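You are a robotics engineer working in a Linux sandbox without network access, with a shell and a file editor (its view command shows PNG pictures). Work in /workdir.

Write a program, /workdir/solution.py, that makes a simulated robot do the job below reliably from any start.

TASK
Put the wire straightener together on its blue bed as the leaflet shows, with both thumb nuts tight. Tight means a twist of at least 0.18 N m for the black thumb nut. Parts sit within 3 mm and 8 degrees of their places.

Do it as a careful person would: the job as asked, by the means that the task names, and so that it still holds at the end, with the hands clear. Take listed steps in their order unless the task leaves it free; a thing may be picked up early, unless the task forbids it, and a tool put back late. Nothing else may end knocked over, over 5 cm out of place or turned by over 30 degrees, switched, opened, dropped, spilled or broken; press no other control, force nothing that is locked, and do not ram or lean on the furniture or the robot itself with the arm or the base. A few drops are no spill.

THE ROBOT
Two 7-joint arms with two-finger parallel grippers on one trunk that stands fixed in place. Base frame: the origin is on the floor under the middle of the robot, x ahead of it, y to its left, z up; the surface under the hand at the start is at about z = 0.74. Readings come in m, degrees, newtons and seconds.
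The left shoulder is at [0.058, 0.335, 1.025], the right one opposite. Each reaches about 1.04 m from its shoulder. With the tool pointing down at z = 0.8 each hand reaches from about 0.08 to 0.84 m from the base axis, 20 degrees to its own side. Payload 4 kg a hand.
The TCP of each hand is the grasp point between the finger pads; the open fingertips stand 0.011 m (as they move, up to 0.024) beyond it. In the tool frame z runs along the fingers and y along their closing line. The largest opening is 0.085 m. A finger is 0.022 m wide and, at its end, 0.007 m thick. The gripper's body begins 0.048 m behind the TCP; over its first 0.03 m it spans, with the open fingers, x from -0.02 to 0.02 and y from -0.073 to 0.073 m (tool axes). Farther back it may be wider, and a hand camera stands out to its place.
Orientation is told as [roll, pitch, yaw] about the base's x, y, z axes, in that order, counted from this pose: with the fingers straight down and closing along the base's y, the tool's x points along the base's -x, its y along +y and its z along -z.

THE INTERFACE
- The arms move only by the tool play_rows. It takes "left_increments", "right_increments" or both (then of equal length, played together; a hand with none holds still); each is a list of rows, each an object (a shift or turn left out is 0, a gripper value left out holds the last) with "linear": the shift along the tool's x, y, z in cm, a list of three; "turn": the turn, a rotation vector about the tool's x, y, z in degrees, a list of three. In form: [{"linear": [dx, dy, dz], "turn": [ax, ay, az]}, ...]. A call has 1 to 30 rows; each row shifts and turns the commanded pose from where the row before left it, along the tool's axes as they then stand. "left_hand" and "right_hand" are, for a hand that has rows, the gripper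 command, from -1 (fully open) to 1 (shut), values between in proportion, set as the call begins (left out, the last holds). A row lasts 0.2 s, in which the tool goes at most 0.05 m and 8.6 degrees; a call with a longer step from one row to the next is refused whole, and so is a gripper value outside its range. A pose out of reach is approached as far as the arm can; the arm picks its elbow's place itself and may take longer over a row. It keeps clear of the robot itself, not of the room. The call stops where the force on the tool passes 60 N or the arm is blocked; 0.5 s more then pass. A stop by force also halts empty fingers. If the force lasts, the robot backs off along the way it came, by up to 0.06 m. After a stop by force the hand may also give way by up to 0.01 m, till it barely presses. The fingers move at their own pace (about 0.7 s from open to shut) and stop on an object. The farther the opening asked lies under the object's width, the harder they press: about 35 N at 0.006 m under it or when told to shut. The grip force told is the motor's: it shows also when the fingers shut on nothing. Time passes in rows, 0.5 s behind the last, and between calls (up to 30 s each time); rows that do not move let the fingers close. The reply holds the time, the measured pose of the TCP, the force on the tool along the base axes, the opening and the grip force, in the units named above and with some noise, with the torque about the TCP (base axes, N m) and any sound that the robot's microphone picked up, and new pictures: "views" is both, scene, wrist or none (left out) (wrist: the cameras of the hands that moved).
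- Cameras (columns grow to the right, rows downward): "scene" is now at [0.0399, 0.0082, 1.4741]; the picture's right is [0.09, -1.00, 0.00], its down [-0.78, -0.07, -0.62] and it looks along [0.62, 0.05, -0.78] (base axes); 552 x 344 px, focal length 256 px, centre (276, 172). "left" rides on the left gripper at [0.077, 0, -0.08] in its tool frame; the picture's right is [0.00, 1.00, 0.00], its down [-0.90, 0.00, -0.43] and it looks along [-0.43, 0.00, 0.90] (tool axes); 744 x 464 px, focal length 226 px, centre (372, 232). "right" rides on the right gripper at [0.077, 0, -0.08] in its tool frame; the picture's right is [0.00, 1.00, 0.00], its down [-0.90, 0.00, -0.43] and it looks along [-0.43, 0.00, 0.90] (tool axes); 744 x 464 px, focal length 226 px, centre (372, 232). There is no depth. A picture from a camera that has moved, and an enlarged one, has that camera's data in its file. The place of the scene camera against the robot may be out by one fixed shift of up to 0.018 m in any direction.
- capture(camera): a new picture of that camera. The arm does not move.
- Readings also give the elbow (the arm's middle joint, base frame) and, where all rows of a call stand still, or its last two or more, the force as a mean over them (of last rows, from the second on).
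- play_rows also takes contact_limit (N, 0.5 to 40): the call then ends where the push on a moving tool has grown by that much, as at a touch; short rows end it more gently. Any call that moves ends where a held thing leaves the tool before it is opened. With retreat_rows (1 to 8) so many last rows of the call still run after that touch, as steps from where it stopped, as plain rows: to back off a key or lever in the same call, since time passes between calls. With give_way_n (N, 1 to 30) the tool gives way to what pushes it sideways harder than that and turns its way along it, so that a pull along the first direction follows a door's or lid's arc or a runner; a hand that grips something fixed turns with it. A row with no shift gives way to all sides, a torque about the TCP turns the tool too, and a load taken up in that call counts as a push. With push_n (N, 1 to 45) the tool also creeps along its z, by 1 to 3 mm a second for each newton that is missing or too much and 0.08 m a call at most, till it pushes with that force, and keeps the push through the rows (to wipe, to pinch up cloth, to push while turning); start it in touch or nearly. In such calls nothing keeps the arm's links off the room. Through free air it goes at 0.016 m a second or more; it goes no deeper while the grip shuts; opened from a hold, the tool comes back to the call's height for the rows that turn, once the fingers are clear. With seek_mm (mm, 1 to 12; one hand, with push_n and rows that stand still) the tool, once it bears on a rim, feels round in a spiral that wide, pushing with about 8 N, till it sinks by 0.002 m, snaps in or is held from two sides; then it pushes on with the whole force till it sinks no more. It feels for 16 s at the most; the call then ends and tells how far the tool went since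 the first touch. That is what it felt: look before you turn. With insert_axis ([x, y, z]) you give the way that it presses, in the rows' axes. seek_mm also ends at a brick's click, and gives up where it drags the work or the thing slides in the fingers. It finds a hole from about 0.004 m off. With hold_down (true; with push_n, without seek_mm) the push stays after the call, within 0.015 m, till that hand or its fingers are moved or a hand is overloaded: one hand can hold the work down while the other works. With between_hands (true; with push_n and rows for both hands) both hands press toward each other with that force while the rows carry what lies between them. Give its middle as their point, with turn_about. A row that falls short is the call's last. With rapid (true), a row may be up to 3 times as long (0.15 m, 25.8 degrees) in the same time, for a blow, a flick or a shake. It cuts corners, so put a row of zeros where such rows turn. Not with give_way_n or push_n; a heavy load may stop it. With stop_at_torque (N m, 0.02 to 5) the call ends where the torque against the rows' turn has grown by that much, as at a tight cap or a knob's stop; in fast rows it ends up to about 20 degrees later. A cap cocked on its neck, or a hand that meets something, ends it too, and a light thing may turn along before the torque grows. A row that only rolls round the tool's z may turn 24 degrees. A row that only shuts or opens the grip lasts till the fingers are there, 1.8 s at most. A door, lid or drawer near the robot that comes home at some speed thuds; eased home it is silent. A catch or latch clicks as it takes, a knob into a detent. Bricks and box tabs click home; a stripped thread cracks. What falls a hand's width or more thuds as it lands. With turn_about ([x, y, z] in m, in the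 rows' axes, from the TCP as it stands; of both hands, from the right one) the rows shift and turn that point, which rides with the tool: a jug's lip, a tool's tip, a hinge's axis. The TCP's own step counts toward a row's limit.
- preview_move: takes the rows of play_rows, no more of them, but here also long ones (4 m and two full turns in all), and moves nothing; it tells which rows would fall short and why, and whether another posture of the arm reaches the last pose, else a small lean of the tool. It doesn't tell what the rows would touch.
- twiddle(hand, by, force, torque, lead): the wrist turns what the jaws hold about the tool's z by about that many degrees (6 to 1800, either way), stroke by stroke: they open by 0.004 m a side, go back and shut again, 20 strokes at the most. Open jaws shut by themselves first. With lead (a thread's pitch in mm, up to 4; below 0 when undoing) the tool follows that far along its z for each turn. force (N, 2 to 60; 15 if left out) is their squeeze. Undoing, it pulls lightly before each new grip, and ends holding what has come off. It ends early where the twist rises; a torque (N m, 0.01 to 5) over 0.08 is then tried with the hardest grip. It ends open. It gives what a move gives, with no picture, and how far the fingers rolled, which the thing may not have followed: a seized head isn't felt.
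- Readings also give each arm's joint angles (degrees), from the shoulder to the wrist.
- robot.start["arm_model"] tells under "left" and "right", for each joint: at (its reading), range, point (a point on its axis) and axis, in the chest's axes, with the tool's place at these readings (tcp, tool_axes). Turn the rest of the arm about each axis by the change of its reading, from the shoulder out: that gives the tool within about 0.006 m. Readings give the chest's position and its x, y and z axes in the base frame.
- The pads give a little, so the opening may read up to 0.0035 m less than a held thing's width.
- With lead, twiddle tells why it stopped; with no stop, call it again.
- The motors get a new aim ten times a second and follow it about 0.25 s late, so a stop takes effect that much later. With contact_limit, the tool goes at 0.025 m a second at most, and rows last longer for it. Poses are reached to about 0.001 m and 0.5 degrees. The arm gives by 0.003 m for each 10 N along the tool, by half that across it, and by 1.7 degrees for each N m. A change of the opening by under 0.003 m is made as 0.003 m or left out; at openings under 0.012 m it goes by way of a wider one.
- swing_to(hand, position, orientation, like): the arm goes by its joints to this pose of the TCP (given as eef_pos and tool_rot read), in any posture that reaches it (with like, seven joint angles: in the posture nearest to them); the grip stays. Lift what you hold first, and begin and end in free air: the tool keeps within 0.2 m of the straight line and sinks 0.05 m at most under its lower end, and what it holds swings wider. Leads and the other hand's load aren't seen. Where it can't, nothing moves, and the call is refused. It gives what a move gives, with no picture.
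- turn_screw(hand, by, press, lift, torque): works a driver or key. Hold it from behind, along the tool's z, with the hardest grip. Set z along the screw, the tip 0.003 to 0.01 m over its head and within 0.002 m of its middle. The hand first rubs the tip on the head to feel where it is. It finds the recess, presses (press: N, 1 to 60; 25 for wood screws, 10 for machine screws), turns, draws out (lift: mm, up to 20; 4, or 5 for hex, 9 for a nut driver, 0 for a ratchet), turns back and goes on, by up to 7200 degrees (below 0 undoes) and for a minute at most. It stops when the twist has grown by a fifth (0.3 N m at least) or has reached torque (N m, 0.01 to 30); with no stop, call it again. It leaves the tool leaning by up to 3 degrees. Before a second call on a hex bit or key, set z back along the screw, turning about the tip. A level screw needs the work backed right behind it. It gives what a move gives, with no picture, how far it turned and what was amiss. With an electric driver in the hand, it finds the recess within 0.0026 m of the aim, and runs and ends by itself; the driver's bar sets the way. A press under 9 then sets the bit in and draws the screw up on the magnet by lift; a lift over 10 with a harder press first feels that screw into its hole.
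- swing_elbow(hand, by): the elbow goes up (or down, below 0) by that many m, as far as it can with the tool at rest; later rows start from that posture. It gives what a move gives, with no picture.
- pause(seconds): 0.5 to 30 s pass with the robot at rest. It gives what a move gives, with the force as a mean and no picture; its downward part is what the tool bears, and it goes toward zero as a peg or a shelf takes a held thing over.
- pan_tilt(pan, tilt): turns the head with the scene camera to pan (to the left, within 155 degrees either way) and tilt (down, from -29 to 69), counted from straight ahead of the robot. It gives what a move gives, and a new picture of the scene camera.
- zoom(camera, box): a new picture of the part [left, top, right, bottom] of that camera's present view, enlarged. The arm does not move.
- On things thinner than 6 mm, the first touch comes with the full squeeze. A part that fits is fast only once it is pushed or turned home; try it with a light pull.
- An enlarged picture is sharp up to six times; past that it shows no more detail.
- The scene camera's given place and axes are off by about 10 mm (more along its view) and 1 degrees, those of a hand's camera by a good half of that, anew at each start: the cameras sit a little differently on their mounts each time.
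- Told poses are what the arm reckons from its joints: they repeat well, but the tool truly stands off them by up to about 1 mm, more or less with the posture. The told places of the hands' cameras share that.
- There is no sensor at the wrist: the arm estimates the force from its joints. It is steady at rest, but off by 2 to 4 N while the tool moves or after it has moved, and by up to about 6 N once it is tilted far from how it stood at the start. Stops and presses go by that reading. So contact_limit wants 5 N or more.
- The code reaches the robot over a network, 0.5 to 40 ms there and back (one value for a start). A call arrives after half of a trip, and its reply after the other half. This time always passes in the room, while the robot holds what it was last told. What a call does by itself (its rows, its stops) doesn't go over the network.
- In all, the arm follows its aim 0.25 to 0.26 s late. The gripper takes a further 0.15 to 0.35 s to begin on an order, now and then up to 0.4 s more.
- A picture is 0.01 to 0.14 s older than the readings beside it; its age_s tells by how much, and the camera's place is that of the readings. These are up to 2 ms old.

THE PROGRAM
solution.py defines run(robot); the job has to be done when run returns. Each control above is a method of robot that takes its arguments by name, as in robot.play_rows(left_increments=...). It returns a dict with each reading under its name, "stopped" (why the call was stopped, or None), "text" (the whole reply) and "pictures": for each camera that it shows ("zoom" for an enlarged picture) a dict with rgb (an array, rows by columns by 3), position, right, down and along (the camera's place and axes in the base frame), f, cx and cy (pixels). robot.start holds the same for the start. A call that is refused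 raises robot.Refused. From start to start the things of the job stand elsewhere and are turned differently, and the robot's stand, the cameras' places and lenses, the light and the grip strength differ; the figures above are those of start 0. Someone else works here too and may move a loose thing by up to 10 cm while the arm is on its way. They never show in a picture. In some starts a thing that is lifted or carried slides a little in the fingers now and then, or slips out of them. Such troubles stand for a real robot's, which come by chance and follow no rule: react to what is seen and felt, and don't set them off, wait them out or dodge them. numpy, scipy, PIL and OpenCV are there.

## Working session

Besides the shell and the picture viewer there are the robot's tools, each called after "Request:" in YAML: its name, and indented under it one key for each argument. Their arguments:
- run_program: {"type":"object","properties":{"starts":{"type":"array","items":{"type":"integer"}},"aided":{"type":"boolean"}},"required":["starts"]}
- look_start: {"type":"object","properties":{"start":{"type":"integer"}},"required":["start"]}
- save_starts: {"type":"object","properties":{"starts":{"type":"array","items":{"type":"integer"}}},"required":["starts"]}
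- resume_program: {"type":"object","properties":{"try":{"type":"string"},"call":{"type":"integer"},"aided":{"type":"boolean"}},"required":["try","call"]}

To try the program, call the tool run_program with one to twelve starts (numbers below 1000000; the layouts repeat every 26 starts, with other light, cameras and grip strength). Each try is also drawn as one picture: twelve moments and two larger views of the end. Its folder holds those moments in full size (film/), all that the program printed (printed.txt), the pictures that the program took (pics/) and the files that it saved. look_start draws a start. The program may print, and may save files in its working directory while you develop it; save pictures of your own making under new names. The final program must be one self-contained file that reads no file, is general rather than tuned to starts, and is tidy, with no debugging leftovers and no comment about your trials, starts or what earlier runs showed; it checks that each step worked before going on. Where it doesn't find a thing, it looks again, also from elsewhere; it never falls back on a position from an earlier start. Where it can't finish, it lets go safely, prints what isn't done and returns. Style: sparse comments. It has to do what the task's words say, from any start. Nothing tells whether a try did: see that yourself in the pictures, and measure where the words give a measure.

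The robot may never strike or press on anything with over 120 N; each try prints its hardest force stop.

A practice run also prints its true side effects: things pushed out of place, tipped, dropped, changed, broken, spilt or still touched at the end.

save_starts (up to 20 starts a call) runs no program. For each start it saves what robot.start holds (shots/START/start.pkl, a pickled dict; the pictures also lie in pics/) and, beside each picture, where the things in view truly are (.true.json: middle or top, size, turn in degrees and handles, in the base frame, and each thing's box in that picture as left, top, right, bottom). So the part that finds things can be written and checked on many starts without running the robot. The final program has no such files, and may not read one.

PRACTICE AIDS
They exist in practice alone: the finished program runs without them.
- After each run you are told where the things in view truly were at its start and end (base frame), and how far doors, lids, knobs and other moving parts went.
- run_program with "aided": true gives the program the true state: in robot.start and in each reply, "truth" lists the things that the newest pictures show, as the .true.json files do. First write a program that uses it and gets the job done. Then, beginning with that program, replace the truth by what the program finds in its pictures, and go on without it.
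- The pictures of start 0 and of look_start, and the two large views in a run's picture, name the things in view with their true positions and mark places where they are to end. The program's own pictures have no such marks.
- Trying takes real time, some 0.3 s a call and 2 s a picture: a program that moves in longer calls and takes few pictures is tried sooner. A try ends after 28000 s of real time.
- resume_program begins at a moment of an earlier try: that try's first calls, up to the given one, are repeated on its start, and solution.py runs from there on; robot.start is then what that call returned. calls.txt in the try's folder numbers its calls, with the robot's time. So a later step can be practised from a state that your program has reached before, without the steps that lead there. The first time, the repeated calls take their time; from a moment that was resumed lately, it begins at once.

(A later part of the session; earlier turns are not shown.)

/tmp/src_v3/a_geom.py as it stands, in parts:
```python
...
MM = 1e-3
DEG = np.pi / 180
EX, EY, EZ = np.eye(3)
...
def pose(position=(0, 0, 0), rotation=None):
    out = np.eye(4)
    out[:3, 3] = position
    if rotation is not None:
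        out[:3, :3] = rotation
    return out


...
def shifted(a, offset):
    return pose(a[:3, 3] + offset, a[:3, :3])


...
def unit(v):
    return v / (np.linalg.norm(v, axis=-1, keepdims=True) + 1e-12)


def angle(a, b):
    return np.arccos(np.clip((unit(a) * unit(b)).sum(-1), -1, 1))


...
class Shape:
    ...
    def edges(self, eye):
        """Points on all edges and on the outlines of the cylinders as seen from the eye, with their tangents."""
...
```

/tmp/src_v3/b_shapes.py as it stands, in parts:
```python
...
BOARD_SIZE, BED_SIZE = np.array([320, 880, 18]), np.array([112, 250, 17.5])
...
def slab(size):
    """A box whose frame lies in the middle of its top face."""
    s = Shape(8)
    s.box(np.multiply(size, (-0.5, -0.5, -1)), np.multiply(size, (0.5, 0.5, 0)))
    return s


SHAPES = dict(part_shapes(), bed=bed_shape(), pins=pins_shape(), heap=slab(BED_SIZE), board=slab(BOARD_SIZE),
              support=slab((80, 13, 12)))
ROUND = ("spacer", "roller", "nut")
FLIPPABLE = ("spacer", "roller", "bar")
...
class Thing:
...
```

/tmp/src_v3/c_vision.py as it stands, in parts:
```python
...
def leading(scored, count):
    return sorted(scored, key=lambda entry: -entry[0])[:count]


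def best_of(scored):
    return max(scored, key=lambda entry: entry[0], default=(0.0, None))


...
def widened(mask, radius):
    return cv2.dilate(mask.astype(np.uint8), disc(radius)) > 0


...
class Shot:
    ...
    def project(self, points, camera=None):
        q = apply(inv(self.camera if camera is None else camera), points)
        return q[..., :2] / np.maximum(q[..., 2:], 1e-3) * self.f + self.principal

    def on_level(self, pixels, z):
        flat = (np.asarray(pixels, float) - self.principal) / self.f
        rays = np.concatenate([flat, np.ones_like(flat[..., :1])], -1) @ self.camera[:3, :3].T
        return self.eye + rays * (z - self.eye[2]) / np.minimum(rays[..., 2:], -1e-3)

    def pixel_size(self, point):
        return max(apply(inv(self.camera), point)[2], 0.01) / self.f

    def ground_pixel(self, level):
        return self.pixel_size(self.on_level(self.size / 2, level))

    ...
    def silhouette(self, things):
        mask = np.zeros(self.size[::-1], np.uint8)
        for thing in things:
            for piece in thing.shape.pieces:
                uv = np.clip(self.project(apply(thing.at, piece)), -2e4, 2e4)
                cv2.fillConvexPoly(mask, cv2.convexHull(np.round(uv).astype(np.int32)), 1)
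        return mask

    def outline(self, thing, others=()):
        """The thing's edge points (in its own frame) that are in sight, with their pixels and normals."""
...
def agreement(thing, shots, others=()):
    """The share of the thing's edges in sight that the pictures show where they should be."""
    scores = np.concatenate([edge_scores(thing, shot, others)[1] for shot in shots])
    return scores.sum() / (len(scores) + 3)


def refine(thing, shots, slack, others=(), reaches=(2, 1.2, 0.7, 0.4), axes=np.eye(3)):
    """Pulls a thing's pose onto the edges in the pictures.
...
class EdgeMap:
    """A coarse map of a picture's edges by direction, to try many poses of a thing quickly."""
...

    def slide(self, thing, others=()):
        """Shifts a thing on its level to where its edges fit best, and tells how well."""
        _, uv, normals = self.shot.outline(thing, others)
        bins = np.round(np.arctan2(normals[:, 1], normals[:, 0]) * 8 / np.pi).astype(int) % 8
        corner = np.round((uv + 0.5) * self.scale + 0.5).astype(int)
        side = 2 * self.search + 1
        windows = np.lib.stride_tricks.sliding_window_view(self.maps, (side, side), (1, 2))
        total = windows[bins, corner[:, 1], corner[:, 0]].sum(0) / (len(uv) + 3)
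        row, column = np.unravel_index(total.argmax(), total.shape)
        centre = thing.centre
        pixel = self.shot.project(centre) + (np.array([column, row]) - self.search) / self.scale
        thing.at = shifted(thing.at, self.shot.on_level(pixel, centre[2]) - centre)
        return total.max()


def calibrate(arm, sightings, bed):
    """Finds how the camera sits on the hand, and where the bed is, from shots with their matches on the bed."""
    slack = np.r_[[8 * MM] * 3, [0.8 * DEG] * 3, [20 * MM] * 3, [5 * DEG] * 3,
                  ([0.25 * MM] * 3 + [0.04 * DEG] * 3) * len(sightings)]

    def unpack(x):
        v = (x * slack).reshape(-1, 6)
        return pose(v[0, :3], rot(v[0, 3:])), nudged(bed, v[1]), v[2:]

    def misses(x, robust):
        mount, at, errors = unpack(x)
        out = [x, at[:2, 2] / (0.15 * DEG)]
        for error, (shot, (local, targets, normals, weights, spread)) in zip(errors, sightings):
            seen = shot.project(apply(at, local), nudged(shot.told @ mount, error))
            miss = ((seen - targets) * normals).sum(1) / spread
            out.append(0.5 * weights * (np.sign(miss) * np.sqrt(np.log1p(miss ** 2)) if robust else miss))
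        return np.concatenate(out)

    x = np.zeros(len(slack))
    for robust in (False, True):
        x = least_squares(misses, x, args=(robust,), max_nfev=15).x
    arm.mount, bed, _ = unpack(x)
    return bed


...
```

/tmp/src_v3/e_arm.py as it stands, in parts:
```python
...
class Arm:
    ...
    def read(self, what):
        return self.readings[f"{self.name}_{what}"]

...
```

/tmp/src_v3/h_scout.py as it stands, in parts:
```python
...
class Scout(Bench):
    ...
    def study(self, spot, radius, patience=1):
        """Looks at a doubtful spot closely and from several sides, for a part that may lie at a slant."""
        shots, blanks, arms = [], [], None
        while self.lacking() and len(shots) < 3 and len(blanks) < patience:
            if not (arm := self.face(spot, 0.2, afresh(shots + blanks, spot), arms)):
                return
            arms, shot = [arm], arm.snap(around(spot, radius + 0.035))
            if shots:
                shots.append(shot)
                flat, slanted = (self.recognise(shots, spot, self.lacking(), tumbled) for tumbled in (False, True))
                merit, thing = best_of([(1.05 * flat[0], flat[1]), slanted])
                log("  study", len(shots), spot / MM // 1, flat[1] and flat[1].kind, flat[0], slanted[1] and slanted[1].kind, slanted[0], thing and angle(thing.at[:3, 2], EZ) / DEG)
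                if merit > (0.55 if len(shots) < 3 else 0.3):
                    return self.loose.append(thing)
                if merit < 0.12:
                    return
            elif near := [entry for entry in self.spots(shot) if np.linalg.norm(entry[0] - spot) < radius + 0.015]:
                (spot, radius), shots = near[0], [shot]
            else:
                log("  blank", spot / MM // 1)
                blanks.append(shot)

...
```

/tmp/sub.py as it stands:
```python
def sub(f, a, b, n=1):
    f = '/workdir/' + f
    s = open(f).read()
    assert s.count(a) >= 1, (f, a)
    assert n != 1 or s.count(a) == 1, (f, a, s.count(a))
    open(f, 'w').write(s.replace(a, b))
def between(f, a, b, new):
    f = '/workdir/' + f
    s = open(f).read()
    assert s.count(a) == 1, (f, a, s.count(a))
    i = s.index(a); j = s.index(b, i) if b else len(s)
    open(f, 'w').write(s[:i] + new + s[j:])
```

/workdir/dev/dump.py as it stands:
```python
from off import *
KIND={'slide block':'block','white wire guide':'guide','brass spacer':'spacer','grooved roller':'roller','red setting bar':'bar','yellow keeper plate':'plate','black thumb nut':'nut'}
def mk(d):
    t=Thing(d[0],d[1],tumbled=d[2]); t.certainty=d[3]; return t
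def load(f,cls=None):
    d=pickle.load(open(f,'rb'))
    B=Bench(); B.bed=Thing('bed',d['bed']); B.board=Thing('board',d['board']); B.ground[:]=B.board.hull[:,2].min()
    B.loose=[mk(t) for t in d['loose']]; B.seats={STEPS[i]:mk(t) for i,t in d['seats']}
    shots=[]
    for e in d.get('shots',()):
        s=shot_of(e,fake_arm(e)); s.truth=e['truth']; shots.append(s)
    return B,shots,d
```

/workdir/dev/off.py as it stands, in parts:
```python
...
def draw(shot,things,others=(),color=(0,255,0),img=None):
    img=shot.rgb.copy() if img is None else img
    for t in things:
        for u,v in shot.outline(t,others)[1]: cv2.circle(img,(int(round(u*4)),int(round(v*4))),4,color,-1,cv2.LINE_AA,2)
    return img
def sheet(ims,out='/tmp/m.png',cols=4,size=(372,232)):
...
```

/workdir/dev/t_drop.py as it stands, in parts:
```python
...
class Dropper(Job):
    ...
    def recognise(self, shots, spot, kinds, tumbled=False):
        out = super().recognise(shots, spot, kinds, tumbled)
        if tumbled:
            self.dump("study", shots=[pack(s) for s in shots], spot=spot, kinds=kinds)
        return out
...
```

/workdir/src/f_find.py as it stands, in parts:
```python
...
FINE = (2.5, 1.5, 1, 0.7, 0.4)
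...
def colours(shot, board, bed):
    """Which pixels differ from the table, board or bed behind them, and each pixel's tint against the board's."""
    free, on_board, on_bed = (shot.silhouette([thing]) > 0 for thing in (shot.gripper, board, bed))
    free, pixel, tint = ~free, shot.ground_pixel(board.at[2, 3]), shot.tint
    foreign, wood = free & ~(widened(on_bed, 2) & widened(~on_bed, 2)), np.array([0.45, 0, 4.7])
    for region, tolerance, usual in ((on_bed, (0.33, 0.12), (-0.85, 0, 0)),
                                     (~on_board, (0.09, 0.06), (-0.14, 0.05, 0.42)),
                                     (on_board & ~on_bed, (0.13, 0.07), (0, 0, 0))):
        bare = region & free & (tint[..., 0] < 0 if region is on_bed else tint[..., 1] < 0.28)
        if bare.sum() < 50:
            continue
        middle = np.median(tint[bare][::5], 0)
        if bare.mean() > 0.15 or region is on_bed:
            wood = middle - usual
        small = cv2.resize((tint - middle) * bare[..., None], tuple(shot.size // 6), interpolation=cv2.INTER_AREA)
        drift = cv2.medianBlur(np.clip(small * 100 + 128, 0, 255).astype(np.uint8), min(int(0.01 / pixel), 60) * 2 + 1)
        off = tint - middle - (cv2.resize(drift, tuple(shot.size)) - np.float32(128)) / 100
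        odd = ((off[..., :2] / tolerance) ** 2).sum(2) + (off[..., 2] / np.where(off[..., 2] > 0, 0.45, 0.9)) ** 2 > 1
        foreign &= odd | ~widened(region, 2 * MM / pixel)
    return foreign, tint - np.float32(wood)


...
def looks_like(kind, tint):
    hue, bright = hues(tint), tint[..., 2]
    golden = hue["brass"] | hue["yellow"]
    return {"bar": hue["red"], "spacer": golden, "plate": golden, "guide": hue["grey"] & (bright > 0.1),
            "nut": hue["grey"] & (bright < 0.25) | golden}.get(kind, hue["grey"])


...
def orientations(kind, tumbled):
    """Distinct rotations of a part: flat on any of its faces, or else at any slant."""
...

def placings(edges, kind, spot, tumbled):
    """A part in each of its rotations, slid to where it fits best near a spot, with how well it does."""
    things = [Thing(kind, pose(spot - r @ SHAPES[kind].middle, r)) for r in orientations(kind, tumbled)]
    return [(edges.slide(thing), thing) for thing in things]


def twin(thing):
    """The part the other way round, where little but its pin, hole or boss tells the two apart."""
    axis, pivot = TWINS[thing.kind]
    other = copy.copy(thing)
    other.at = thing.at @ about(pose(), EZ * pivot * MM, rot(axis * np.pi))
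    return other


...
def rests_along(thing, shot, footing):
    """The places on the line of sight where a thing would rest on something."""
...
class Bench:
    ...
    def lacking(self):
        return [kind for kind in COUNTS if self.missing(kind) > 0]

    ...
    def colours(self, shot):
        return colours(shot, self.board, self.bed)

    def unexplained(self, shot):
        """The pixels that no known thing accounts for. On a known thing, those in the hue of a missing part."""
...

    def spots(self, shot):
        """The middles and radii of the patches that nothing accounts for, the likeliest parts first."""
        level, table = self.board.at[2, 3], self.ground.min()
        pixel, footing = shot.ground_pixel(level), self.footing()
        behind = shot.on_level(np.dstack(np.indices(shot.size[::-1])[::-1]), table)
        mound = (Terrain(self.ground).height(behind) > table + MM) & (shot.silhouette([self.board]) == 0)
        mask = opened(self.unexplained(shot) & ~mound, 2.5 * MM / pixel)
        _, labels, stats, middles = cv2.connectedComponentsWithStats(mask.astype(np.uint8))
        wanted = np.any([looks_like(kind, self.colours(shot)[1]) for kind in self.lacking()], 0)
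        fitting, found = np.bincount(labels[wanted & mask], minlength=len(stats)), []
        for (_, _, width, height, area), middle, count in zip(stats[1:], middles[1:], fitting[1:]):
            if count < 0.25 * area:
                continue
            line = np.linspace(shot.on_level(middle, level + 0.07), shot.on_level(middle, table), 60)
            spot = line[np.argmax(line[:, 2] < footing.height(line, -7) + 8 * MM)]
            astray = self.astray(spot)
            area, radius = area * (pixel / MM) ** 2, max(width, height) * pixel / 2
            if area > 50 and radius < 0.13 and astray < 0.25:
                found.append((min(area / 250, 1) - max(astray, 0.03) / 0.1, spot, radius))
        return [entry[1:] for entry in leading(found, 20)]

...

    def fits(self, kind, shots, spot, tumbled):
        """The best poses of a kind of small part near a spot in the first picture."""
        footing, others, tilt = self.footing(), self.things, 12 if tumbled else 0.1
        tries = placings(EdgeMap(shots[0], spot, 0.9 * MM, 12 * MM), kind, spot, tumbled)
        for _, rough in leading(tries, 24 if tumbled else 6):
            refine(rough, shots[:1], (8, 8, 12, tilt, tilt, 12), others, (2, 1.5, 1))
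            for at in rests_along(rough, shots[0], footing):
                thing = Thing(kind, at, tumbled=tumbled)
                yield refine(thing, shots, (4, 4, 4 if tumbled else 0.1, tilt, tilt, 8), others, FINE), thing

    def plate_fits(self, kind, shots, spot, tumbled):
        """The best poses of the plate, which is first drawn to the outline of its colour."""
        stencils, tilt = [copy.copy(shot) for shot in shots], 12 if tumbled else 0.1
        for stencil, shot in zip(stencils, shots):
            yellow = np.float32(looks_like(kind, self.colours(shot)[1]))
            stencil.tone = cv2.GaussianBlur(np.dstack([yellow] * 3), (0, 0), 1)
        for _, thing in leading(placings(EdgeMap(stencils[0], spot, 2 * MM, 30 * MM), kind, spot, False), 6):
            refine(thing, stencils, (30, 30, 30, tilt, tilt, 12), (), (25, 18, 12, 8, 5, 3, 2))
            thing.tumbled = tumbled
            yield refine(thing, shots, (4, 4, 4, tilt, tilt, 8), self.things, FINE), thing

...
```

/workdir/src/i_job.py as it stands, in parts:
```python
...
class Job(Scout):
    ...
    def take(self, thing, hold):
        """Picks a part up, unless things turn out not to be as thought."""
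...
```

```bash
cd /workdir && grep -B1 -E "study [23] \[49[23]" runs/024_start11/log.txt | head -20; cat > /tmp/v4.py <<'E'
from dump import *
import time
ims=[]
fs=[f for f in sorted(glob.glob('/workdir/runs/024_start11/d*_study.pk'))]
for f in fs:
    B,shots,d=load(f)
    if len(shots)<3 or np.linalg.norm(d['spot'][:2]-(.492,.062))>.02: continue
    m,t=B.recognise(shots,d['spot'],['block'],True); print(f,m,t.centre,t.at[:3,2],[x for x in shots[0].truth if 'block' in x['name']])
    for s in shots:
        ims.append(draw(s,[t]))
sheet(ims[:6],'/tmp/m.png',3,(496,310))
E
/tmp/py /tmp/v4.py
```

```text
  dump 5 study
  study 2 [493.0, 62.0, 746.0] block 0.2 block 0.29 131.98
  dump 6 study
  study 3 [493.0, 62.0, 746.0] block 0.18 block 0.24 150.14
--
  dump 29 study
  study 2 [492.0, 62.0, 746.0] block 0.13 block 0.31 144.6
  dump 30 study
  study 3 [492.0, 62.0, 746.0] block 0.11 block 0.26 145.48
--
  dump 51 study
  study 2 [493.0, 61.0, 746.0] block 0.23 block 0.32 143.15
  dump 52 study
  study 3 [493.0, 61.0, 746.0] block 0.2 block 0.31 143.06
/workdir/runs/024_start11/d006_study.pk 0.23503949648769537 [0.49199868 0.06115279 0.75718976] [ 0.49734683  0.0238856  -0.86722293] [{'name': 'slide block', 'centre': [0.483, 0.062, 0.764], 'size': [0.02, 0.036, 0.026], 'yaw': -67.0, 'tilt': 50, 'foot_top_z': [0.74, 0.788]}, {'name': 'slide block', 'centre': [0.577, 0.452, 0.771], 'size': [0.02, 0.036, 0.026], 'yaw': 160.0, 'tilt': 0, 'foot_top_z': [0.758, 0.784]}]
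/workdir/runs/024_start11/d030_study.pk 0.2601417717477593 [0.49215622 0.06451906 0.75453942] [ 0.53913153  0.17446426 -0.82395353] [{'name': 'slide block', 'centre': [0.483, 0.062, 0.764], 'size': [0.02, 0.036, 0.026], 'yaw': -67.0, 'tilt': 50, 'foot_top_z': [0.74, 0.788]}, {'name': 'slide block', 'centre': [0.577, 0.452, 0.771], 'size': [0.02, 0.036, 0.026], 'yaw': 160.0, 'tilt': 0, 'foot_top_z': [0.758, 0.784]}]
/workdir/runs/024_start11/d052_study.pk 0.308117788545433 [0.49189942 0.06195122 0.75396029] [ 0.60015393  0.03034113 -0.79930888] [{'name': 'slide block', 'centre': [0.483, 0.062, 0.764], 'size': [0.02, 0.036, 0.026], 'yaw': -67.0, 'tilt': 50, 'foot_top_z': [0.74, 0.788]}, {'name': 'slide block', 'centre': [0.632, 0.085, 0.788], 'size': [0.02, 0.036, 0.026], 'yaw': -89.0, 'tilt': 0, 'foot_top_z': [0.775, 0.801]}]
```

View /tmp/m.png

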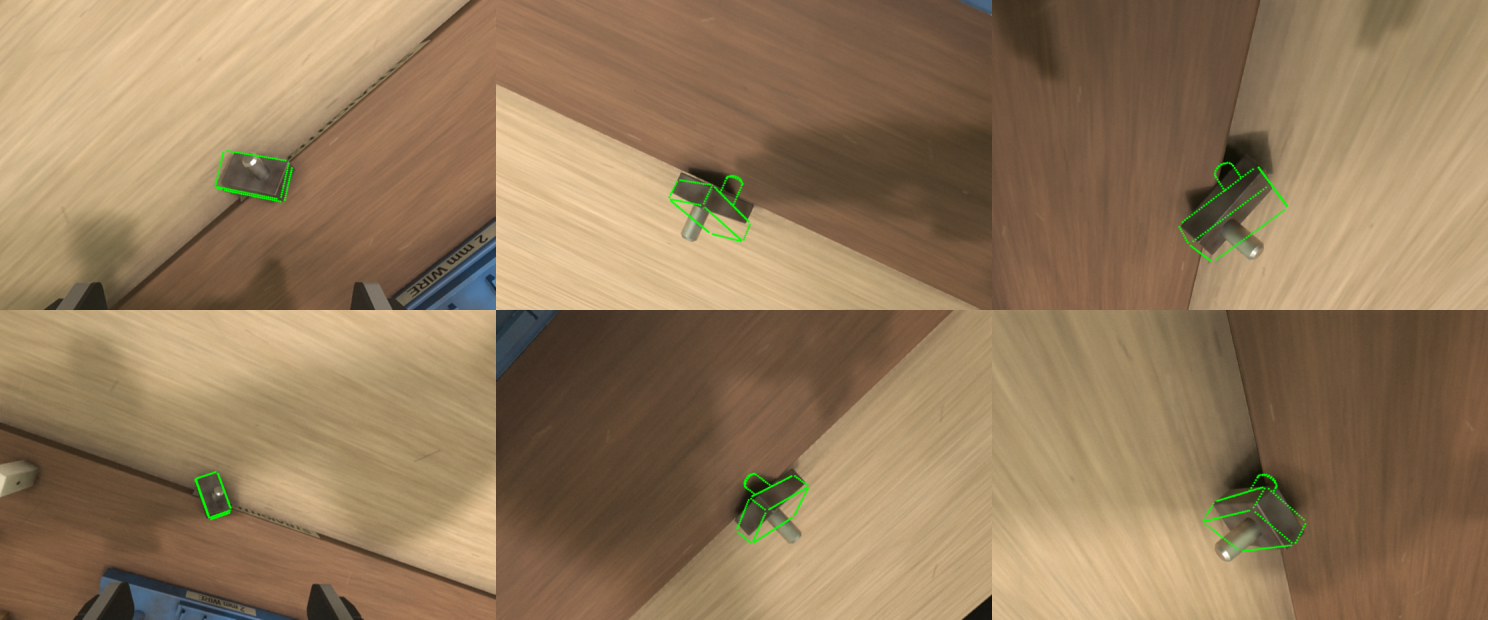

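```bash
cd /workdir && cat > dev/e12.py <<'E'
"""regression over study dumps with truth"""
from dump import *
import time
cv2.setNumThreads(1)
fs=sorted(sum((glob.glob(f'/workdir/runs/{p}/d*_study.pk') for p in sys.argv[2:]),[]))[int(sys.argv[1][0])::int(sys.argv[1][2])]
for f in fs:
    B,shots,d=load(f)
    T=[t for s in shots for t in s.truth if t['name'] in KIND and KIND[t['name']] in d['kinds']]
    T=[t for t in T if np.linalg.norm(np.array(t['centre'])-d['spot'])<(.06 if 'plate' in t['name'] else .03) and not any(np.linalg.norm(x.centre-t['centre'])<.004 for x in B.things)]
    if not T and int(f.split('/d')[-1][:3])%5: continue
    t0=time.time(); spot=d['spot']
    if hasattr(B,'ranged'): spot=B.ranged(spot,shots)
    r=[B.recognise(shots,spot,d['kinds'],tb) for tb in (False,True)]
    m,t=best_of([(1.05*r[0][0],r[0][1]),r[1]])
    s=f"{f[14:-9]} n{len(shots)} {r[0][0]:.2f} {r[1][0]:.2f} {t and t.kind} {time.time()-t0:.0f}s"
    if T and t:
        x=min(T,key=lambda x:np.linalg.norm(t.centre-x['centre'])); tilt=angle(t.at[:3,2],EZ)/DEG; tt=x['tilt']
        if t.kind in FLIPPABLE+('guide',): tilt,tt=min(tilt,180-tilt),min(tt,180-tt)
        e=np.linalg.norm(t.centre-x['centre'])/MM
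        s+=f" {'ok' if e<3.2 and abs(tilt-tt)<8 else 'BAD'} e{e:.1f} tilt {tilt:.0f}/{tt} spot {np.linalg.norm(spot-x['centre'])/MM:.0f}"
    else: s+=' none-true' if not T else ' NOTHING'
    print(s,flush=True)
E
cd dev; (timeout 570 python3 e12.py 0/2 '023_start2' '024_*' > /tmp/o0.txt &  timeout 570 python3 e12.py 1/2 '023_start2' '024_*' > /tmp/o1.txt; wait); sort /tmp/o0.txt /tmp/o1.txt > /tmp/old.txt; cat /tmp/old.txt
```

```text
023_start2/d003 n2 0.58 0.42 block 21s ok e0.8 tilt 0/0 spot 6
023_start2/d011 n2 0.39 0.84 bar 11s ok e1.5 tilt 62/61 spot 2
023_start2/d014 n2 0.54 0.50 block 21s ok e1.6 tilt 0/0 spot 6
023_start2/d017 n2 0.59 0.60 spacer 7s ok e1.1 tilt 0/0 spot 3
023_start2/d024 n2 0.50 0.51 spacer 8s ok e0.9 tilt 0/0 spot 5
023_start2/d025 n3 0.47 0.46 spacer 8s ok e0.7 tilt 0/0 spot 5
023_start2/d036 n2 0.66 0.67 roller 11s ok e0.4 tilt 0/0 spot 14
023_start2/d041 n2 0.56 0.49 roller 11s ok e0.6 tilt 0/0 spot 12
023_start2/d044 n2 0.48 0.50 roller 12s ok e0.7 tilt 90/90 spot 9
023_start2/d045 n3 0.49 0.50 roller 16s ok e0.7 tilt 90/90 spot 9
023_start2/d060 n2 0.14 0.12 roller 10s none-true
023_start2/d080 n3 0.11 0.12 roller 10s none-true
023_start2/d095 n2 0.00 0.00 None 0s none-true
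023_start2/d105 n2 0.00 0.00 None 0s none-true
023_start2/d130 n2 0.00 0.00 None 0s none-true
023_start2/d135 n3 0.06 0.06 roller 10s none-true
023_start2/d160 n3 0.13 0.12 roller 11s none-true
023_start2/d215 n2 0.08 0.07 roller 9s none-true
023_start2/d220 n2 0.00 0.00 None 0s none-true
023_start2/d235 n3 0.12 0.13 roller 10s none-true
023_start2/d245 n2 0.06 0.05 roller 6s none-true
023_start2/d275 n3 0.13 0.12 roller 8s none-true
023_start2/d280 n2 0.17 0.19 roller 8s none-true
023_start2/d285 n3 0.14 0.15 roller 10s none-true
023_start2/d315 n2 0.27 0.25 roller 9s none-true
023_start2/d335 n2 0.05 0.09 roller 9s none-true
023_start2/d345 n3 0.14 0.16 roller 10s none-true
023_start2/d350 n3 0.14 0.12 roller 11s none-true
023_start2/d355 n2 0.00 0.00 None 0s none-true
023_start2/d360 n3 0.16 0.15 roller 9s none-true
023_start2/d365 n3 0.10 0.10 roller 11s none-true
024_start11/d005 n2 0.20 0.29 block 22s BAD e10.3 tilt 132/50 spot 20
024_start11/d006 n3 0.18 0.24 block 21s BAD e11.3 tilt 150/50 spot 20
024_start11/d011 n2 0.18 0.31 roller 19s BAD e1.3 tilt 60/48 spot 22
024_start11/d012 n3 0.17 0.30 roller 22s BAD e1.1 tilt 40/48 spot 22
024_start11/d015 n2 0.14 0.21 block 11s none-true
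024_start11/d029 n2 0.13 0.31 block 12s BAD e13.2 tilt 145/50 spot 20
024_start11/d030 n3 0.11 0.26 block 16s BAD e13.4 tilt 145/50 spot 20
024_start11/d040 n2 0.16 0.16 block 13s none-true
024_start11/d051 n2 0.23 0.32 block 14s BAD e13.3 tilt 143/50 spot 20
024_start11/d052 n3 0.20 0.31 block 17s BAD e13.4 tilt 143/50 spot 20
024_start11/d054 n2 0.21 0.73 block 13s ok e0.5 tilt 143/143 spot 6
024_start11/d056 n2 0.37 0.39 roller 9s ok e0.9 tilt 90/90 spot 14
024_start11/d057 n3 0.38 0.39 roller 11s ok e0.9 tilt 90/90 spot 14
024_start11/d060 n2 0.47 0.81 plate 5s ok e1.4 tilt 17/18 spot 13
024_start11/d063 n2 0.37 0.72 plate 5s ok e1.6 tilt 18/18 spot 13
024_start11/d066 n2 0.32 0.85 plate 4s ok e1.1 tilt 17/18 spot 8
024_start11/d069 n2 0.30 0.83 plate 5s ok e0.9 tilt 17/18 spot 8
024_start11/d072 n2 0.31 0.87 plate 4s ok e1.1 tilt 17/18 spot 8
024_start11/d075 n2 0.30 0.85 plate 5s ok e1.0 tilt 17/18 spot 9
024_start11/d078 n2 0.31 0.83 plate 5s ok e1.0 tilt 17/18 spot 9
024_start11/d081 n2 0.31 0.83 plate 5s ok e1.0 tilt 17/18 spot 8
024_start11/d084 n2 0.33 0.85 plate 5s ok e1.0 tilt 17/18 spot 9
024_start11/d087 n2 0.31 0.82 plate 5s ok e1.0 tilt 17/18 spot 9
024_start11/d090 n2 0.31 0.80 plate 5s ok e0.8 tilt 17/18 spot 9
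024_start11/d093 n2 0.30 0.82 plate 5s ok e0.8 tilt 17/18 spot 9
024_start11/d096 n2 0.31 0.81 plate 4s ok e1.1 tilt 17/18 spot 9
024_start11/d099 n2 0.31 0.83 plate 4s ok e0.9 tilt 17/18 spot 8
024_start11/d102 n2 0.30 0.79 plate 5s ok e0.7 tilt 17/18 spot 9
024_start11/d105 n2 0.33 0.81 plate 5s ok e0.8 tilt 17/18 spot 9
024_start11/d108 n2 0.32 0.84 plate 5s ok e0.9 tilt 17/18 spot 9
024_start11/d111 n2 0.31 0.82 plate 5s ok e1.1 tilt 17/18 spot 8
024_start11/d114 n2 0.30 0.84 plate 5s ok e1.0 tilt 17/18 spot 8
024_start11/d117 n2 0.30 0.82 plate 5s ok e1.1 tilt 17/18 spot 9
024_start3/d006 n2 0.40 0.50 guide 12s ok e1.3 tilt 1/0 spot 12
024_start3/d007 n3 0.46 0.47 guide 15s ok e2.0 tilt 0/0 spot 12
024_start4/d005 n2 0.27 0.21 spacer 6s none-true
024_start4/d011 n2 0.42 0.48 spacer 7s ok e2.0 tilt 90/90 spot 2
024_start4/d012 n3 0.37 0.45 spacer 6s ok e2.5 tilt 88/90 spot 2
024_start6/d006 n2 0.27 0.49 nut 9s ok e1.8 tilt 59/53 spot 17
024_start6/d007 n3 0.28 0.47 nut 17s ok e1.4 tilt 55/53 spot 17
024_start6/d010 n2 0.31 0.70 guide 10s ok e1.3 tilt 50/51 spot 10
```

```bash
cd /workdir && cat > /tmp/ed.py <<'E'
exec(open('/tmp/sub.py').read())
between('src/c_vision.py','''    def slide(self, thing, others=()):''','''def calibrate(''','''    def votes(self, thing, others=()):
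        """How well a thing's edges fit, for each shift in the picture."""
        _, uv, normals = self.shot.outline(thing, others)
        bins = np.round(np.arctan2(normals[:, 1], normals[:, 0]) * 8 / np.pi).astype(int) % 8
        corner = np.round((uv + 0.5) * self.scale + 0.5).astype(int)
        side = 2 * self.search + 1
        windows = np.lib.stride_tricks.sliding_window_view(self.maps, (side, side), (1, 2))
        return windows[bins, corner[:, 1], corner[:, 0]].sum(0) / (len(uv) + 3)

    def index(self, start, places):
        """Where in the votes a shift from start to each of the places is found."""
        shifts = np.round((self.shot.project(places) - self.shot.project(start)) * self.scale).astype(int)
        return np.clip(shifts + self.search, 0, 2 * self.search) @ (1, 2 * self.search + 1)

    def slide(self, thing, others=()):
        """Shifts a thing on its level to where its edges fit best, and tells how well."""
        votes, centre = self.votes(thing, others), thing.centre
        row, column = np.unravel_index(votes.argmax(), votes.shape)
        pixel = self.shot.project(centre) + (np.array([column, row]) - self.search) / self.scale
        thing.at = shifted(thing.at, self.shot.on_level(pixel, centre[2]) - centre)
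        return votes.max()


''')
between('src/f_find.py','''def placings(''','''def twin(''','''def placings(shots, kind, spot, tumbled):
    """A part in each of its rotations, at the place near a spot where it fits the pictures best, with how well."""
    grain = 2.2 * MM if kind == "plate" else 0.9 * MM
    steps = np.arange(-13, 14) * grain
    places = spot + np.stack(np.meshgrid(steps, steps, steps if len(shots) > 1 else 0), -1).reshape(-1, 3)
    maps = [EdgeMap(shot, spot, grain, 16 * grain) for shot in shots]
    indices = [edges.index(spot, places) for edges in maps]
    for rotation in orientations(kind, tumbled):
        thing = Thing(kind, pose(spot - rotation @ SHAPES[kind].middle, rotation), tumbled=tumbled)
        votes = sum(edges.votes(thing).take(index) for edges, index in zip(maps, indices))
        thing.at = shifted(thing.at, places[votes.argmax()] - spot)
        yield votes.max(), thing


''')
between('src/f_find.py','''    def fits(self, kind''','''    def plate_fits(''','''    def ranged(self, spot, shots):
        """Moves a spot along the first picture's line of sight to where the others show it too."""
        shifts = np.arange(-40, 41, 2) * MM
        line, hits = spot + np.outer(shifts, unit(spot - shots[0].eye)), -2 * np.abs(shifts)
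        for shot in shots[1:]:
            side = int(0.025 / shot.pixel_size(spot)) | 1
            dense = cv2.blur(cv2.blur(np.float32(self.unexplained(shot)), (side, side)), (side, side))
            hits += cv2.remap(dense, np.float32([shot.project(line)]), None, cv2.INTER_LINEAR)[0]
        return line[hits.argmax()]

    def fits(self, kind, shots, spot, tumbled):
        """The best poses of a kind of small part near a spot."""
        footing, others, tilt = self.footing(), self.things, 12 if tumbled else 0.1
        for _, rough in leading(placings(shots, kind, spot, tumbled), 24 if tumbled else 6):
            refine(rough, shots, (8, 8, 8, tilt, tilt, 12), others, (2, 1.5, 1))
            for at in [rough.at] if tumbled else rests_along(rough, shots[0], footing):
                thing = Thing(kind, at, tumbled=tumbled)
                yield refine(thing, shots, (4, 4, 4 if tumbled else 0.1, tilt, tilt, 8), others, FINE), thing

''')
sub('src/f_find.py','placings(EdgeMap(stencils[0], spot, 2 * MM, 30 * MM), kind, spot, False)','placings(stencils[:1], kind, spot, False)')
sub('src/h_scout.py','''                shots.append(shot)
''','''                shots.append(shot)
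                spot = self.ranged(spot, shots)
''')
E
python3 /tmp/ed.py; cd dev; sed -i 's/    t0=time.time(); spot/    if T and "plate" in T[0]["name"] and int(f.split("\/d")[-1][:3])%4: continue\n&/' e12.py; (timeout 570 python3 e12.py 0/2 '023_start2' '024_*' > /tmp/o0.txt &  timeout 570 python3 e12.py 1/2 '023_start2' '024_*' > /tmp/o1.txt; wait); sort /tmp/o0.txt /tmp/o1.txt > /tmp/new.txt; cat /tmp/new.txt
```

```text
023_start2/d003 n2 0.57 0.68 block 26s ok e1.2 tilt 1/0 spot 6
023_start2/d011 n2 0.40 0.84 bar 13s ok e1.5 tilt 62/61 spot 2
023_start2/d014 n2 0.53 0.67 block 25s ok e1.9 tilt 1/0 spot 6
023_start2/d017 n2 0.60 0.60 spacer 9s ok e1.1 tilt 0/0 spot 3
023_start2/d024 n2 0.50 0.51 spacer 9s ok e0.9 tilt 0/0 spot 5
023_start2/d025 n3 0.46 0.47 spacer 11s ok e0.8 tilt 0/0 spot 3
023_start2/d036 n2 0.66 0.67 roller 13s ok e0.4 tilt 0/0 spot 5
023_start2/d041 n2 0.56 0.61 roller 11s ok e0.9 tilt 1/0 spot 6
023_start2/d044 n2 0.48 0.50 roller 12s ok e0.7 tilt 90/90 spot 2
023_start2/d045 n3 0.50 0.50 roller 18s ok e0.7 tilt 90/90 spot 2
023_start2/d060 n2 0.10 0.16 roller 11s none-true
023_start2/d080 n3 0.12 0.14 roller 15s none-true
023_start2/d095 n2 0.00 0.00 None 0s none-true
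023_start2/d105 n2 0.00 0.00 None 0s none-true
023_start2/d130 n2 0.00 0.00 None 0s none-true
023_start2/d135 n3 0.08 0.20 roller 13s none-true
023_start2/d160 n3 0.08 0.14 roller 14s none-true
023_start2/d215 n2 0.07 0.07 roller 9s none-true
023_start2/d220 n2 0.00 0.00 None 0s none-true
023_start2/d235 n3 0.12 0.19 roller 13s none-true
023_start2/d245 n2 0.03 0.07 roller 9s none-true
023_start2/d275 n3 0.10 0.13 roller 14s none-true
023_start2/d280 n2 0.14 0.20 roller 9s none-true
023_start2/d285 n3 0.13 0.14 roller 13s none-true
023_start2/d315 n2 0.27 0.22 roller 8s none-true
023_start2/d335 n2 0.10 0.06 roller 10s none-true
023_start2/d345 n3 0.14 0.17 roller 11s none-true
023_start2/d350 n3 0.11 0.17 roller 12s none-true
023_start2/d355 n2 0.00 0.00 None 0s none-true
023_start2/d360 n3 0.13 0.18 roller 12s none-true
023_start2/d365 n3 0.09 0.17 roller 13s none-true
024_start11/d005 n2 0.22 0.69 block 28s ok e1.3 tilt 50/50 spot 10
024_start11/d006 n3 0.19 0.66 block 45s ok e1.2 tilt 50/50 spot 11
024_start11/d011 n2 0.21 0.29 roller 29s BAD e3.9 tilt 38/48 spot 19
024_start11/d012 n3 0.18 0.27 roller 43s BAD e3.2 tilt 50/48 spot 18
024_start11/d015 n2 0.14 0.14 block 20s none-true
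024_start11/d029 n2 0.25 0.67 block 22s ok e0.7 tilt 50/50 spot 10
024_start11/d030 n3 0.19 0.63 block 31s ok e0.7 tilt 50/50 spot 8
024_start11/d040 n2 0.14 0.20 block 22s none-true
024_start11/d051 n2 0.23 0.65 block 22s ok e0.5 tilt 50/50 spot 10
024_start11/d052 n3 0.20 0.65 block 29s ok e0.4 tilt 50/50 spot 12
024_start11/d054 n2 0.25 0.75 block 19s ok e0.6 tilt 143/143 spot 5
024_start11/d056 n2 0.38 0.39 roller 10s ok e0.9 tilt 90/90 spot 11
024_start11/d057 n3 0.39 0.39 roller 14s ok e0.9 tilt 90/90 spot 11
024_start11/d060 n2 0.47 0.81 plate 5s ok e1.4 tilt 17/18 spot 13
024_start11/d072 n2 0.31 0.87 plate 5s ok e1.1 tilt 17/18 spot 10
024_start11/d084 n2 0.33 0.85 plate 5s ok e1.0 tilt 17/18 spot 10
024_start11/d096 n2 0.31 0.81 plate 4s ok e1.1 tilt 17/18 spot 10
024_start11/d108 n2 0.32 0.84 plate 5s ok e0.9 tilt 17/18 spot 10
024_start3/d006 n2 0.40 0.50 guide 14s ok e1.3 tilt 1/0 spot 9
024_start3/d007 n3 0.46 0.47 guide 21s ok e2.0 tilt 0/0 spot 9
024_start4/d005 n2 0.27 0.23 spacer 7s none-true
024_start4/d011 n2 0.43 0.31 spacer 7s ok e1.7 tilt 90/90 spot 21
024_start4/d012 n3 0.26 0.37 spacer 9s BAD e7.1 tilt 86/90 spot 19
024_start6/d006 n2 0.30 0.49 nut 10s ok e1.8 tilt 59/53 spot 15
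024_start6/d007 n3 0.25 0.34 nut 11s BAD e5.1 tilt 52/53 spot 15
024_start6/d010 n2 0.31 0.70 guide 14s ok e1.3 tilt 50/51 spot 6
```

```bash
cd /workdir && cat > /tmp/v4.py <<'E'
from dump import *
ims=[]
for f in sys.argv[1:]:
    B,shots,d=load(f'/workdir/runs/{f}_study.pk')
    spot=B.ranged(d['spot'],shots)
    m,t=B.recognise(shots,spot,d['kinds'],True); print(f,m,agreement(t,shots,B.things),t.centre,t.at[:3,2],d['spot'],spot,[ (x['centre'],x['tilt']) for x in shots[0].truth if np.linalg.norm(x['centre']-spot)<.04])
    a=[];b=[]
    for s in shots:
        c=s.project(t.centre).astype(int); r=int(.04/s.pixel_size(t.centre))
        crop=lambda im: cv2.getRectSubPix(im,(2*r,2*r),tuple(map(float,c)))
        im=draw(s,[t],B.things)
        u=s.rgb.copy(); u[B.unexplained(s)]=(u[B.unexplained(s)]*.6+(100,0,100)).astype(np.uint8)
        cv2.circle(u,tuple(int(v) for v in s.project(spot)),4,(0,255,255),-1)
        a.append(crop(im)); b.append(crop(u))
    ims+=(a+[a[0]*0])[:3]+(b+[a[0]*0])[:3]
sheet(ims,'/tmp/m.png',6,(250,250))
E
/tmp/py /tmp/v4.py 024_start4/d012 024_start6/d007 024_start11/d012 024_start11/d057 024_start3/d007
```

```text
024_start4/d012 0.3706975767618334 0.5702845445546826 [0.76862931 0.25695386 0.75139504] [-0.99678715 -0.02555426  0.07591013] [0.77000301 0.2601791  0.74686715] [0.76954597 0.25437741 0.7639004 ] [([0.771, 0.262, 0.747], 90), ([0.745, 0.231, 0.765], 0)]
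024_start6/d007 0.3400814847279381 0.5079714033856145 [ 0.77464839 -0.30294868  0.748015  ] [0.79001808 0.00223672 0.61307947] [ 0.77741848 -0.31626925  0.74634949] [ 0.77376736 -0.31462018  0.75327407] [([0.776, -0.3, 0.752], 53)]
024_start11/d012 0.26771318422138535 0.38640565153972817 [0.82663445 0.47256054 0.75978668] [-0.76027723  0.02007103 -0.6492886 ] [0.84597362 0.4734056  0.74683779] [0.83181408 0.46984634 0.7730454 ] [([0.826, 0.474, 0.757], 48)]
024_start11/d057 0.388241422527361 0.6049183999870898 [ 0.42586159 -0.0037362   0.75590037] [0.84613739 0.53296217 0.0016845 ] [ 4.35684943e-01 -5.85234733e-04  7.46837785e-01] [ 0.42656929 -0.00222137  0.76679343] [([0.425, -0.004, 0.756], 90)]
024_start3/d007 0.4672865395193525 0.6393981087760235 [4.19511134e-01 6.57265761e-04 7.53211798e-01] [-0.00792256  0.00421125  0.99995975] [0.4251457  0.00573056 0.74548754] [0.41983585 0.00128145 0.7642495 ] [([0.419, 0.001, 0.755], 0)]
```

View /tmp/m.png

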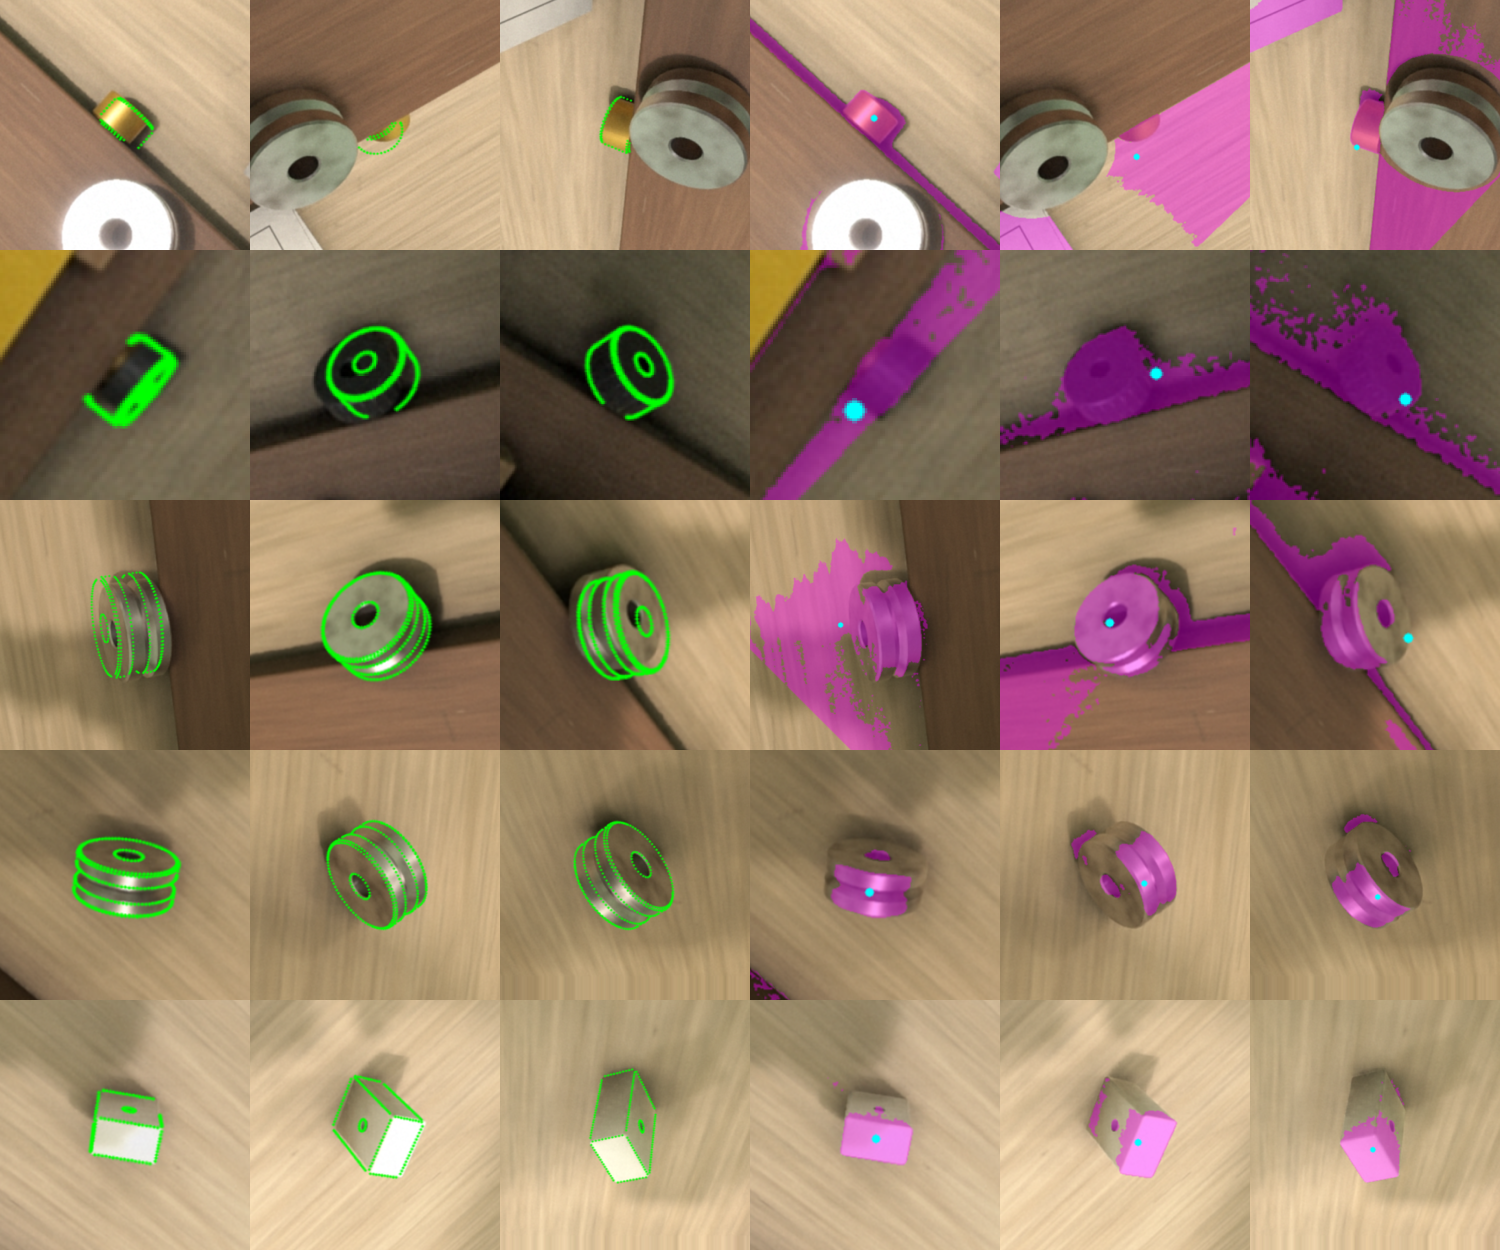

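```bash
cd /workdir && cat > /tmp/ed.py <<'E'
exec(open('/tmp/sub.py').read())
between('src/f_find.py','''    free, on_board, on_bed = ''','''        middle = np.median''','''    free, on_board, on_top, on_bed = (shot.silhouette([thing]) > 0
                                      for thing in (shot.gripper, board, Thing("top", board.at), bed))
    free, pixel, tint = ~free, shot.ground_pixel(board.at[2, 3]), shot.tint
    foreign, wood = free & ~(widened(on_bed, 2) & widened(~on_bed, 2)), np.array([0.45, 0, 4.7])
    warm, dull = tint[..., 0], free & (tint[..., 1] < 0.28)
    table = warm[dull & ~on_board]
    for region, bare, tolerance, usual in (
            (on_bed, warm < 0, (0.33, 0.12), (-0.85, 0, 0)),
            (on_board & ~on_top, dull, (0.16, 0.09), None),
            (~on_board, warm > (np.percentile(table, 85) - 0.15 if table.size else 0), (0.09, 0.06), (-0.14, 0.05, 0.42)),
            (on_top & ~on_bed, dull, (0.13, 0.07), (0, 0, 0))):
        bare = bare & dull & region
        if bare.sum() < 50:
            continue
''')
sub('src/f_find.py','if bare.mean() > 0.15 or region is on_bed:','if usual and bare.mean() > 0.15 or region is on_bed:')
sub('src/b_shapes.py','''              support=slab''','''              top=slab(BOARD_SIZE * (1, 1, 0)), support=slab''')
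sub('src/f_find.py','''    def spots(self, shot):''','''    def promising(self, shot):
        """The unexplained pixels that have the colour of a missing part."""
        return self.unexplained(shot) & np.any([looks_like(kind, self.colours(shot)[1]) for kind in self.lacking()], 0)

    def spots(self, shot):''')
sub('src/f_find.py','''        wanted = np.any([looks_like(kind, self.colours(shot)[1]) for kind in self.lacking()], 0)
        fitting, found = np.bincount(labels[wanted & mask], minlength=len(stats)), []
''','''        fitting, found = np.bincount(labels[self.promising(shot)], minlength=len(stats)), []
''')
sub('src/f_find.py','np.float32(self.unexplained(shot)), (side','np.float32(self.promising(shot)), (side')
sub('src/f_find.py','''    grain = 2.2 * MM if kind == "plate" else 0.9 * MM
    steps = np.arange(-13, 14) * grain
''','''    grain, span = (2.2 if kind == "plate" else 0.9) * MM, 19 if len(shots) > 1 else 13
    steps = np.arange(-span, span + 1) * grain
''')
sub('src/f_find.py','grain, 16 * grain) for shot','grain, 1.3 * span * grain) for shot')
sub('src/h_scout.py','''                spot = self.ranged(spot, shots)
''','''                spot = self.ranged(spot, shots) if len(shots) == 2 else spot
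''')
sub('src/h_scout.py','''                if merit < 0.12:
                    return
''','''                if merit < 0.12:
                    return
                spot = thing.centre
''')
sub('dev/e12.py','''    if hasattr(B,'ranged'): spot=B.ranged(spot,shots)
''','''    spot=B.ranged(spot,shots[:2])
    if len(shots)>2:
        m,t=best_of([B.recognise(shots[:2],spot,d['kinds'],tb) for tb in (False,True)])
        if t: spot=t.centre
''')
sub('dev/e12.py','[:3])%5: continue','[:3])%15: continue')
E
python3 /tmp/ed.py; cd dev; (timeout 570 python3 e12.py 0/2 '023_start2' '024_*' > /tmp/o0.txt &  timeout 570 python3 e12.py 1/2 '023_start2' '024_*' > /tmp/o1.txt; wait); sort /tmp/o0.txt /tmp/o1.txt > /tmp/new.txt; cat /tmp/new.txt
```

```text
023_start2/d003 n2 0.57 0.68 block 27s ok e1.2 tilt 1/0 spot 6
023_start2/d011 n2 0.40 0.84 bar 16s ok e1.5 tilt 62/61 spot 2
023_start2/d014 n2 0.53 0.67 block 30s ok e1.9 tilt 1/0 spot 6
023_start2/d017 n2 0.60 0.60 spacer 8s ok e1.1 tilt 0/0 spot 3
023_start2/d024 n2 0.50 0.51 spacer 9s ok e0.9 tilt 0/0 spot 5
023_start2/d025 n3 0.46 0.47 spacer 18s ok e0.8 tilt 0/0 spot 1
023_start2/d036 n2 0.66 0.67 roller 16s ok e0.4 tilt 0/0 spot 5
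023_start2/d041 n2 0.56 0.61 roller 14s ok e0.9 tilt 1/0 spot 6
023_start2/d044 n2 0.48 0.50 roller 13s ok e0.7 tilt 90/90 spot 2
023_start2/d045 n3 0.50 0.50 roller 32s ok e0.7 tilt 90/90 spot 1
023_start2/d060 n2 0.12 0.00 roller 11s none-true
023_start2/d105 n2 0.02 0.03 roller 7s none-true
023_start2/d135 n3 0.11 0.15 roller 25s none-true
023_start2/d285 n3 0.13 0.14 roller 24s none-true
023_start2/d315 n2 0.08 0.09 roller 10s none-true
023_start2/d345 n3 0.13 0.16 roller 25s none-true
023_start2/d360 n3 0.06 0.10 roller 22s none-true
024_start11/d005 n2 0.22 0.66 block 27s ok e1.3 tilt 50/50 spot 9
024_start11/d006 n3 0.18 0.65 block 72s ok e1.2 tilt 50/50 spot 1
024_start11/d011 n2 0.19 0.52 roller 33s ok e1.3 tilt 48/48 spot 16
024_start11/d012 n3 0.20 0.47 roller 75s ok e1.1 tilt 48/48 spot 1
024_start11/d015 n2 0.09 0.19 block 24s none-true
024_start11/d029 n2 0.23 0.70 block 21s ok e0.6 tilt 50/50 spot 8
024_start11/d030 n3 0.20 0.65 block 56s ok e0.7 tilt 50/50 spot 1
024_start11/d051 n2 0.23 0.68 block 25s ok e0.5 tilt 50/50 spot 9
024_start11/d052 n3 0.20 0.67 block 60s ok e0.4 tilt 50/50 spot 1
024_start11/d054 n2 0.25 0.75 block 24s ok e0.6 tilt 143/143 spot 5
024_start11/d056 n2 0.38 0.39 roller 9s ok e0.9 tilt 90/90 spot 11
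024_start11/d057 n3 0.39 0.39 roller 23s ok e0.9 tilt 90/90 spot 1
024_start11/d060 n2 0.47 0.81 plate 5s ok e1.4 tilt 17/18 spot 13
024_start11/d072 n2 0.31 0.87 plate 4s ok e1.1 tilt 17/18 spot 8
024_start11/d084 n2 0.34 0.86 plate 5s ok e1.0 tilt 17/18 spot 9
024_start11/d096 n2 0.31 0.83 plate 4s ok e1.1 tilt 17/18 spot 10
024_start11/d108 n2 0.32 0.86 plate 5s ok e0.9 tilt 17/18 spot 10
024_start3/d006 n2 0.41 0.50 guide 13s ok e1.3 tilt 1/0 spot 9
024_start3/d007 n3 0.46 0.47 guide 39s ok e2.0 tilt 0/0 spot 1
024_start4/d011 n2 0.10 0.27 spacer 6s BAD e0.5 tilt 80/90 spot 5
024_start4/d012 n3 0.27 0.45 spacer 15s ok e2.5 tilt 88/90 spot 0
024_start6/d006 n2 0.31 0.51 nut 9s ok e1.4 tilt 57/53 spot 15
024_start6/d007 n3 0.32 0.48 nut 25s ok e1.4 tilt 55/53 spot 1
024_start6/d010 n2 0.28 0.70 guide 13s ok e1.3 tilt 50/51 spot 1
```

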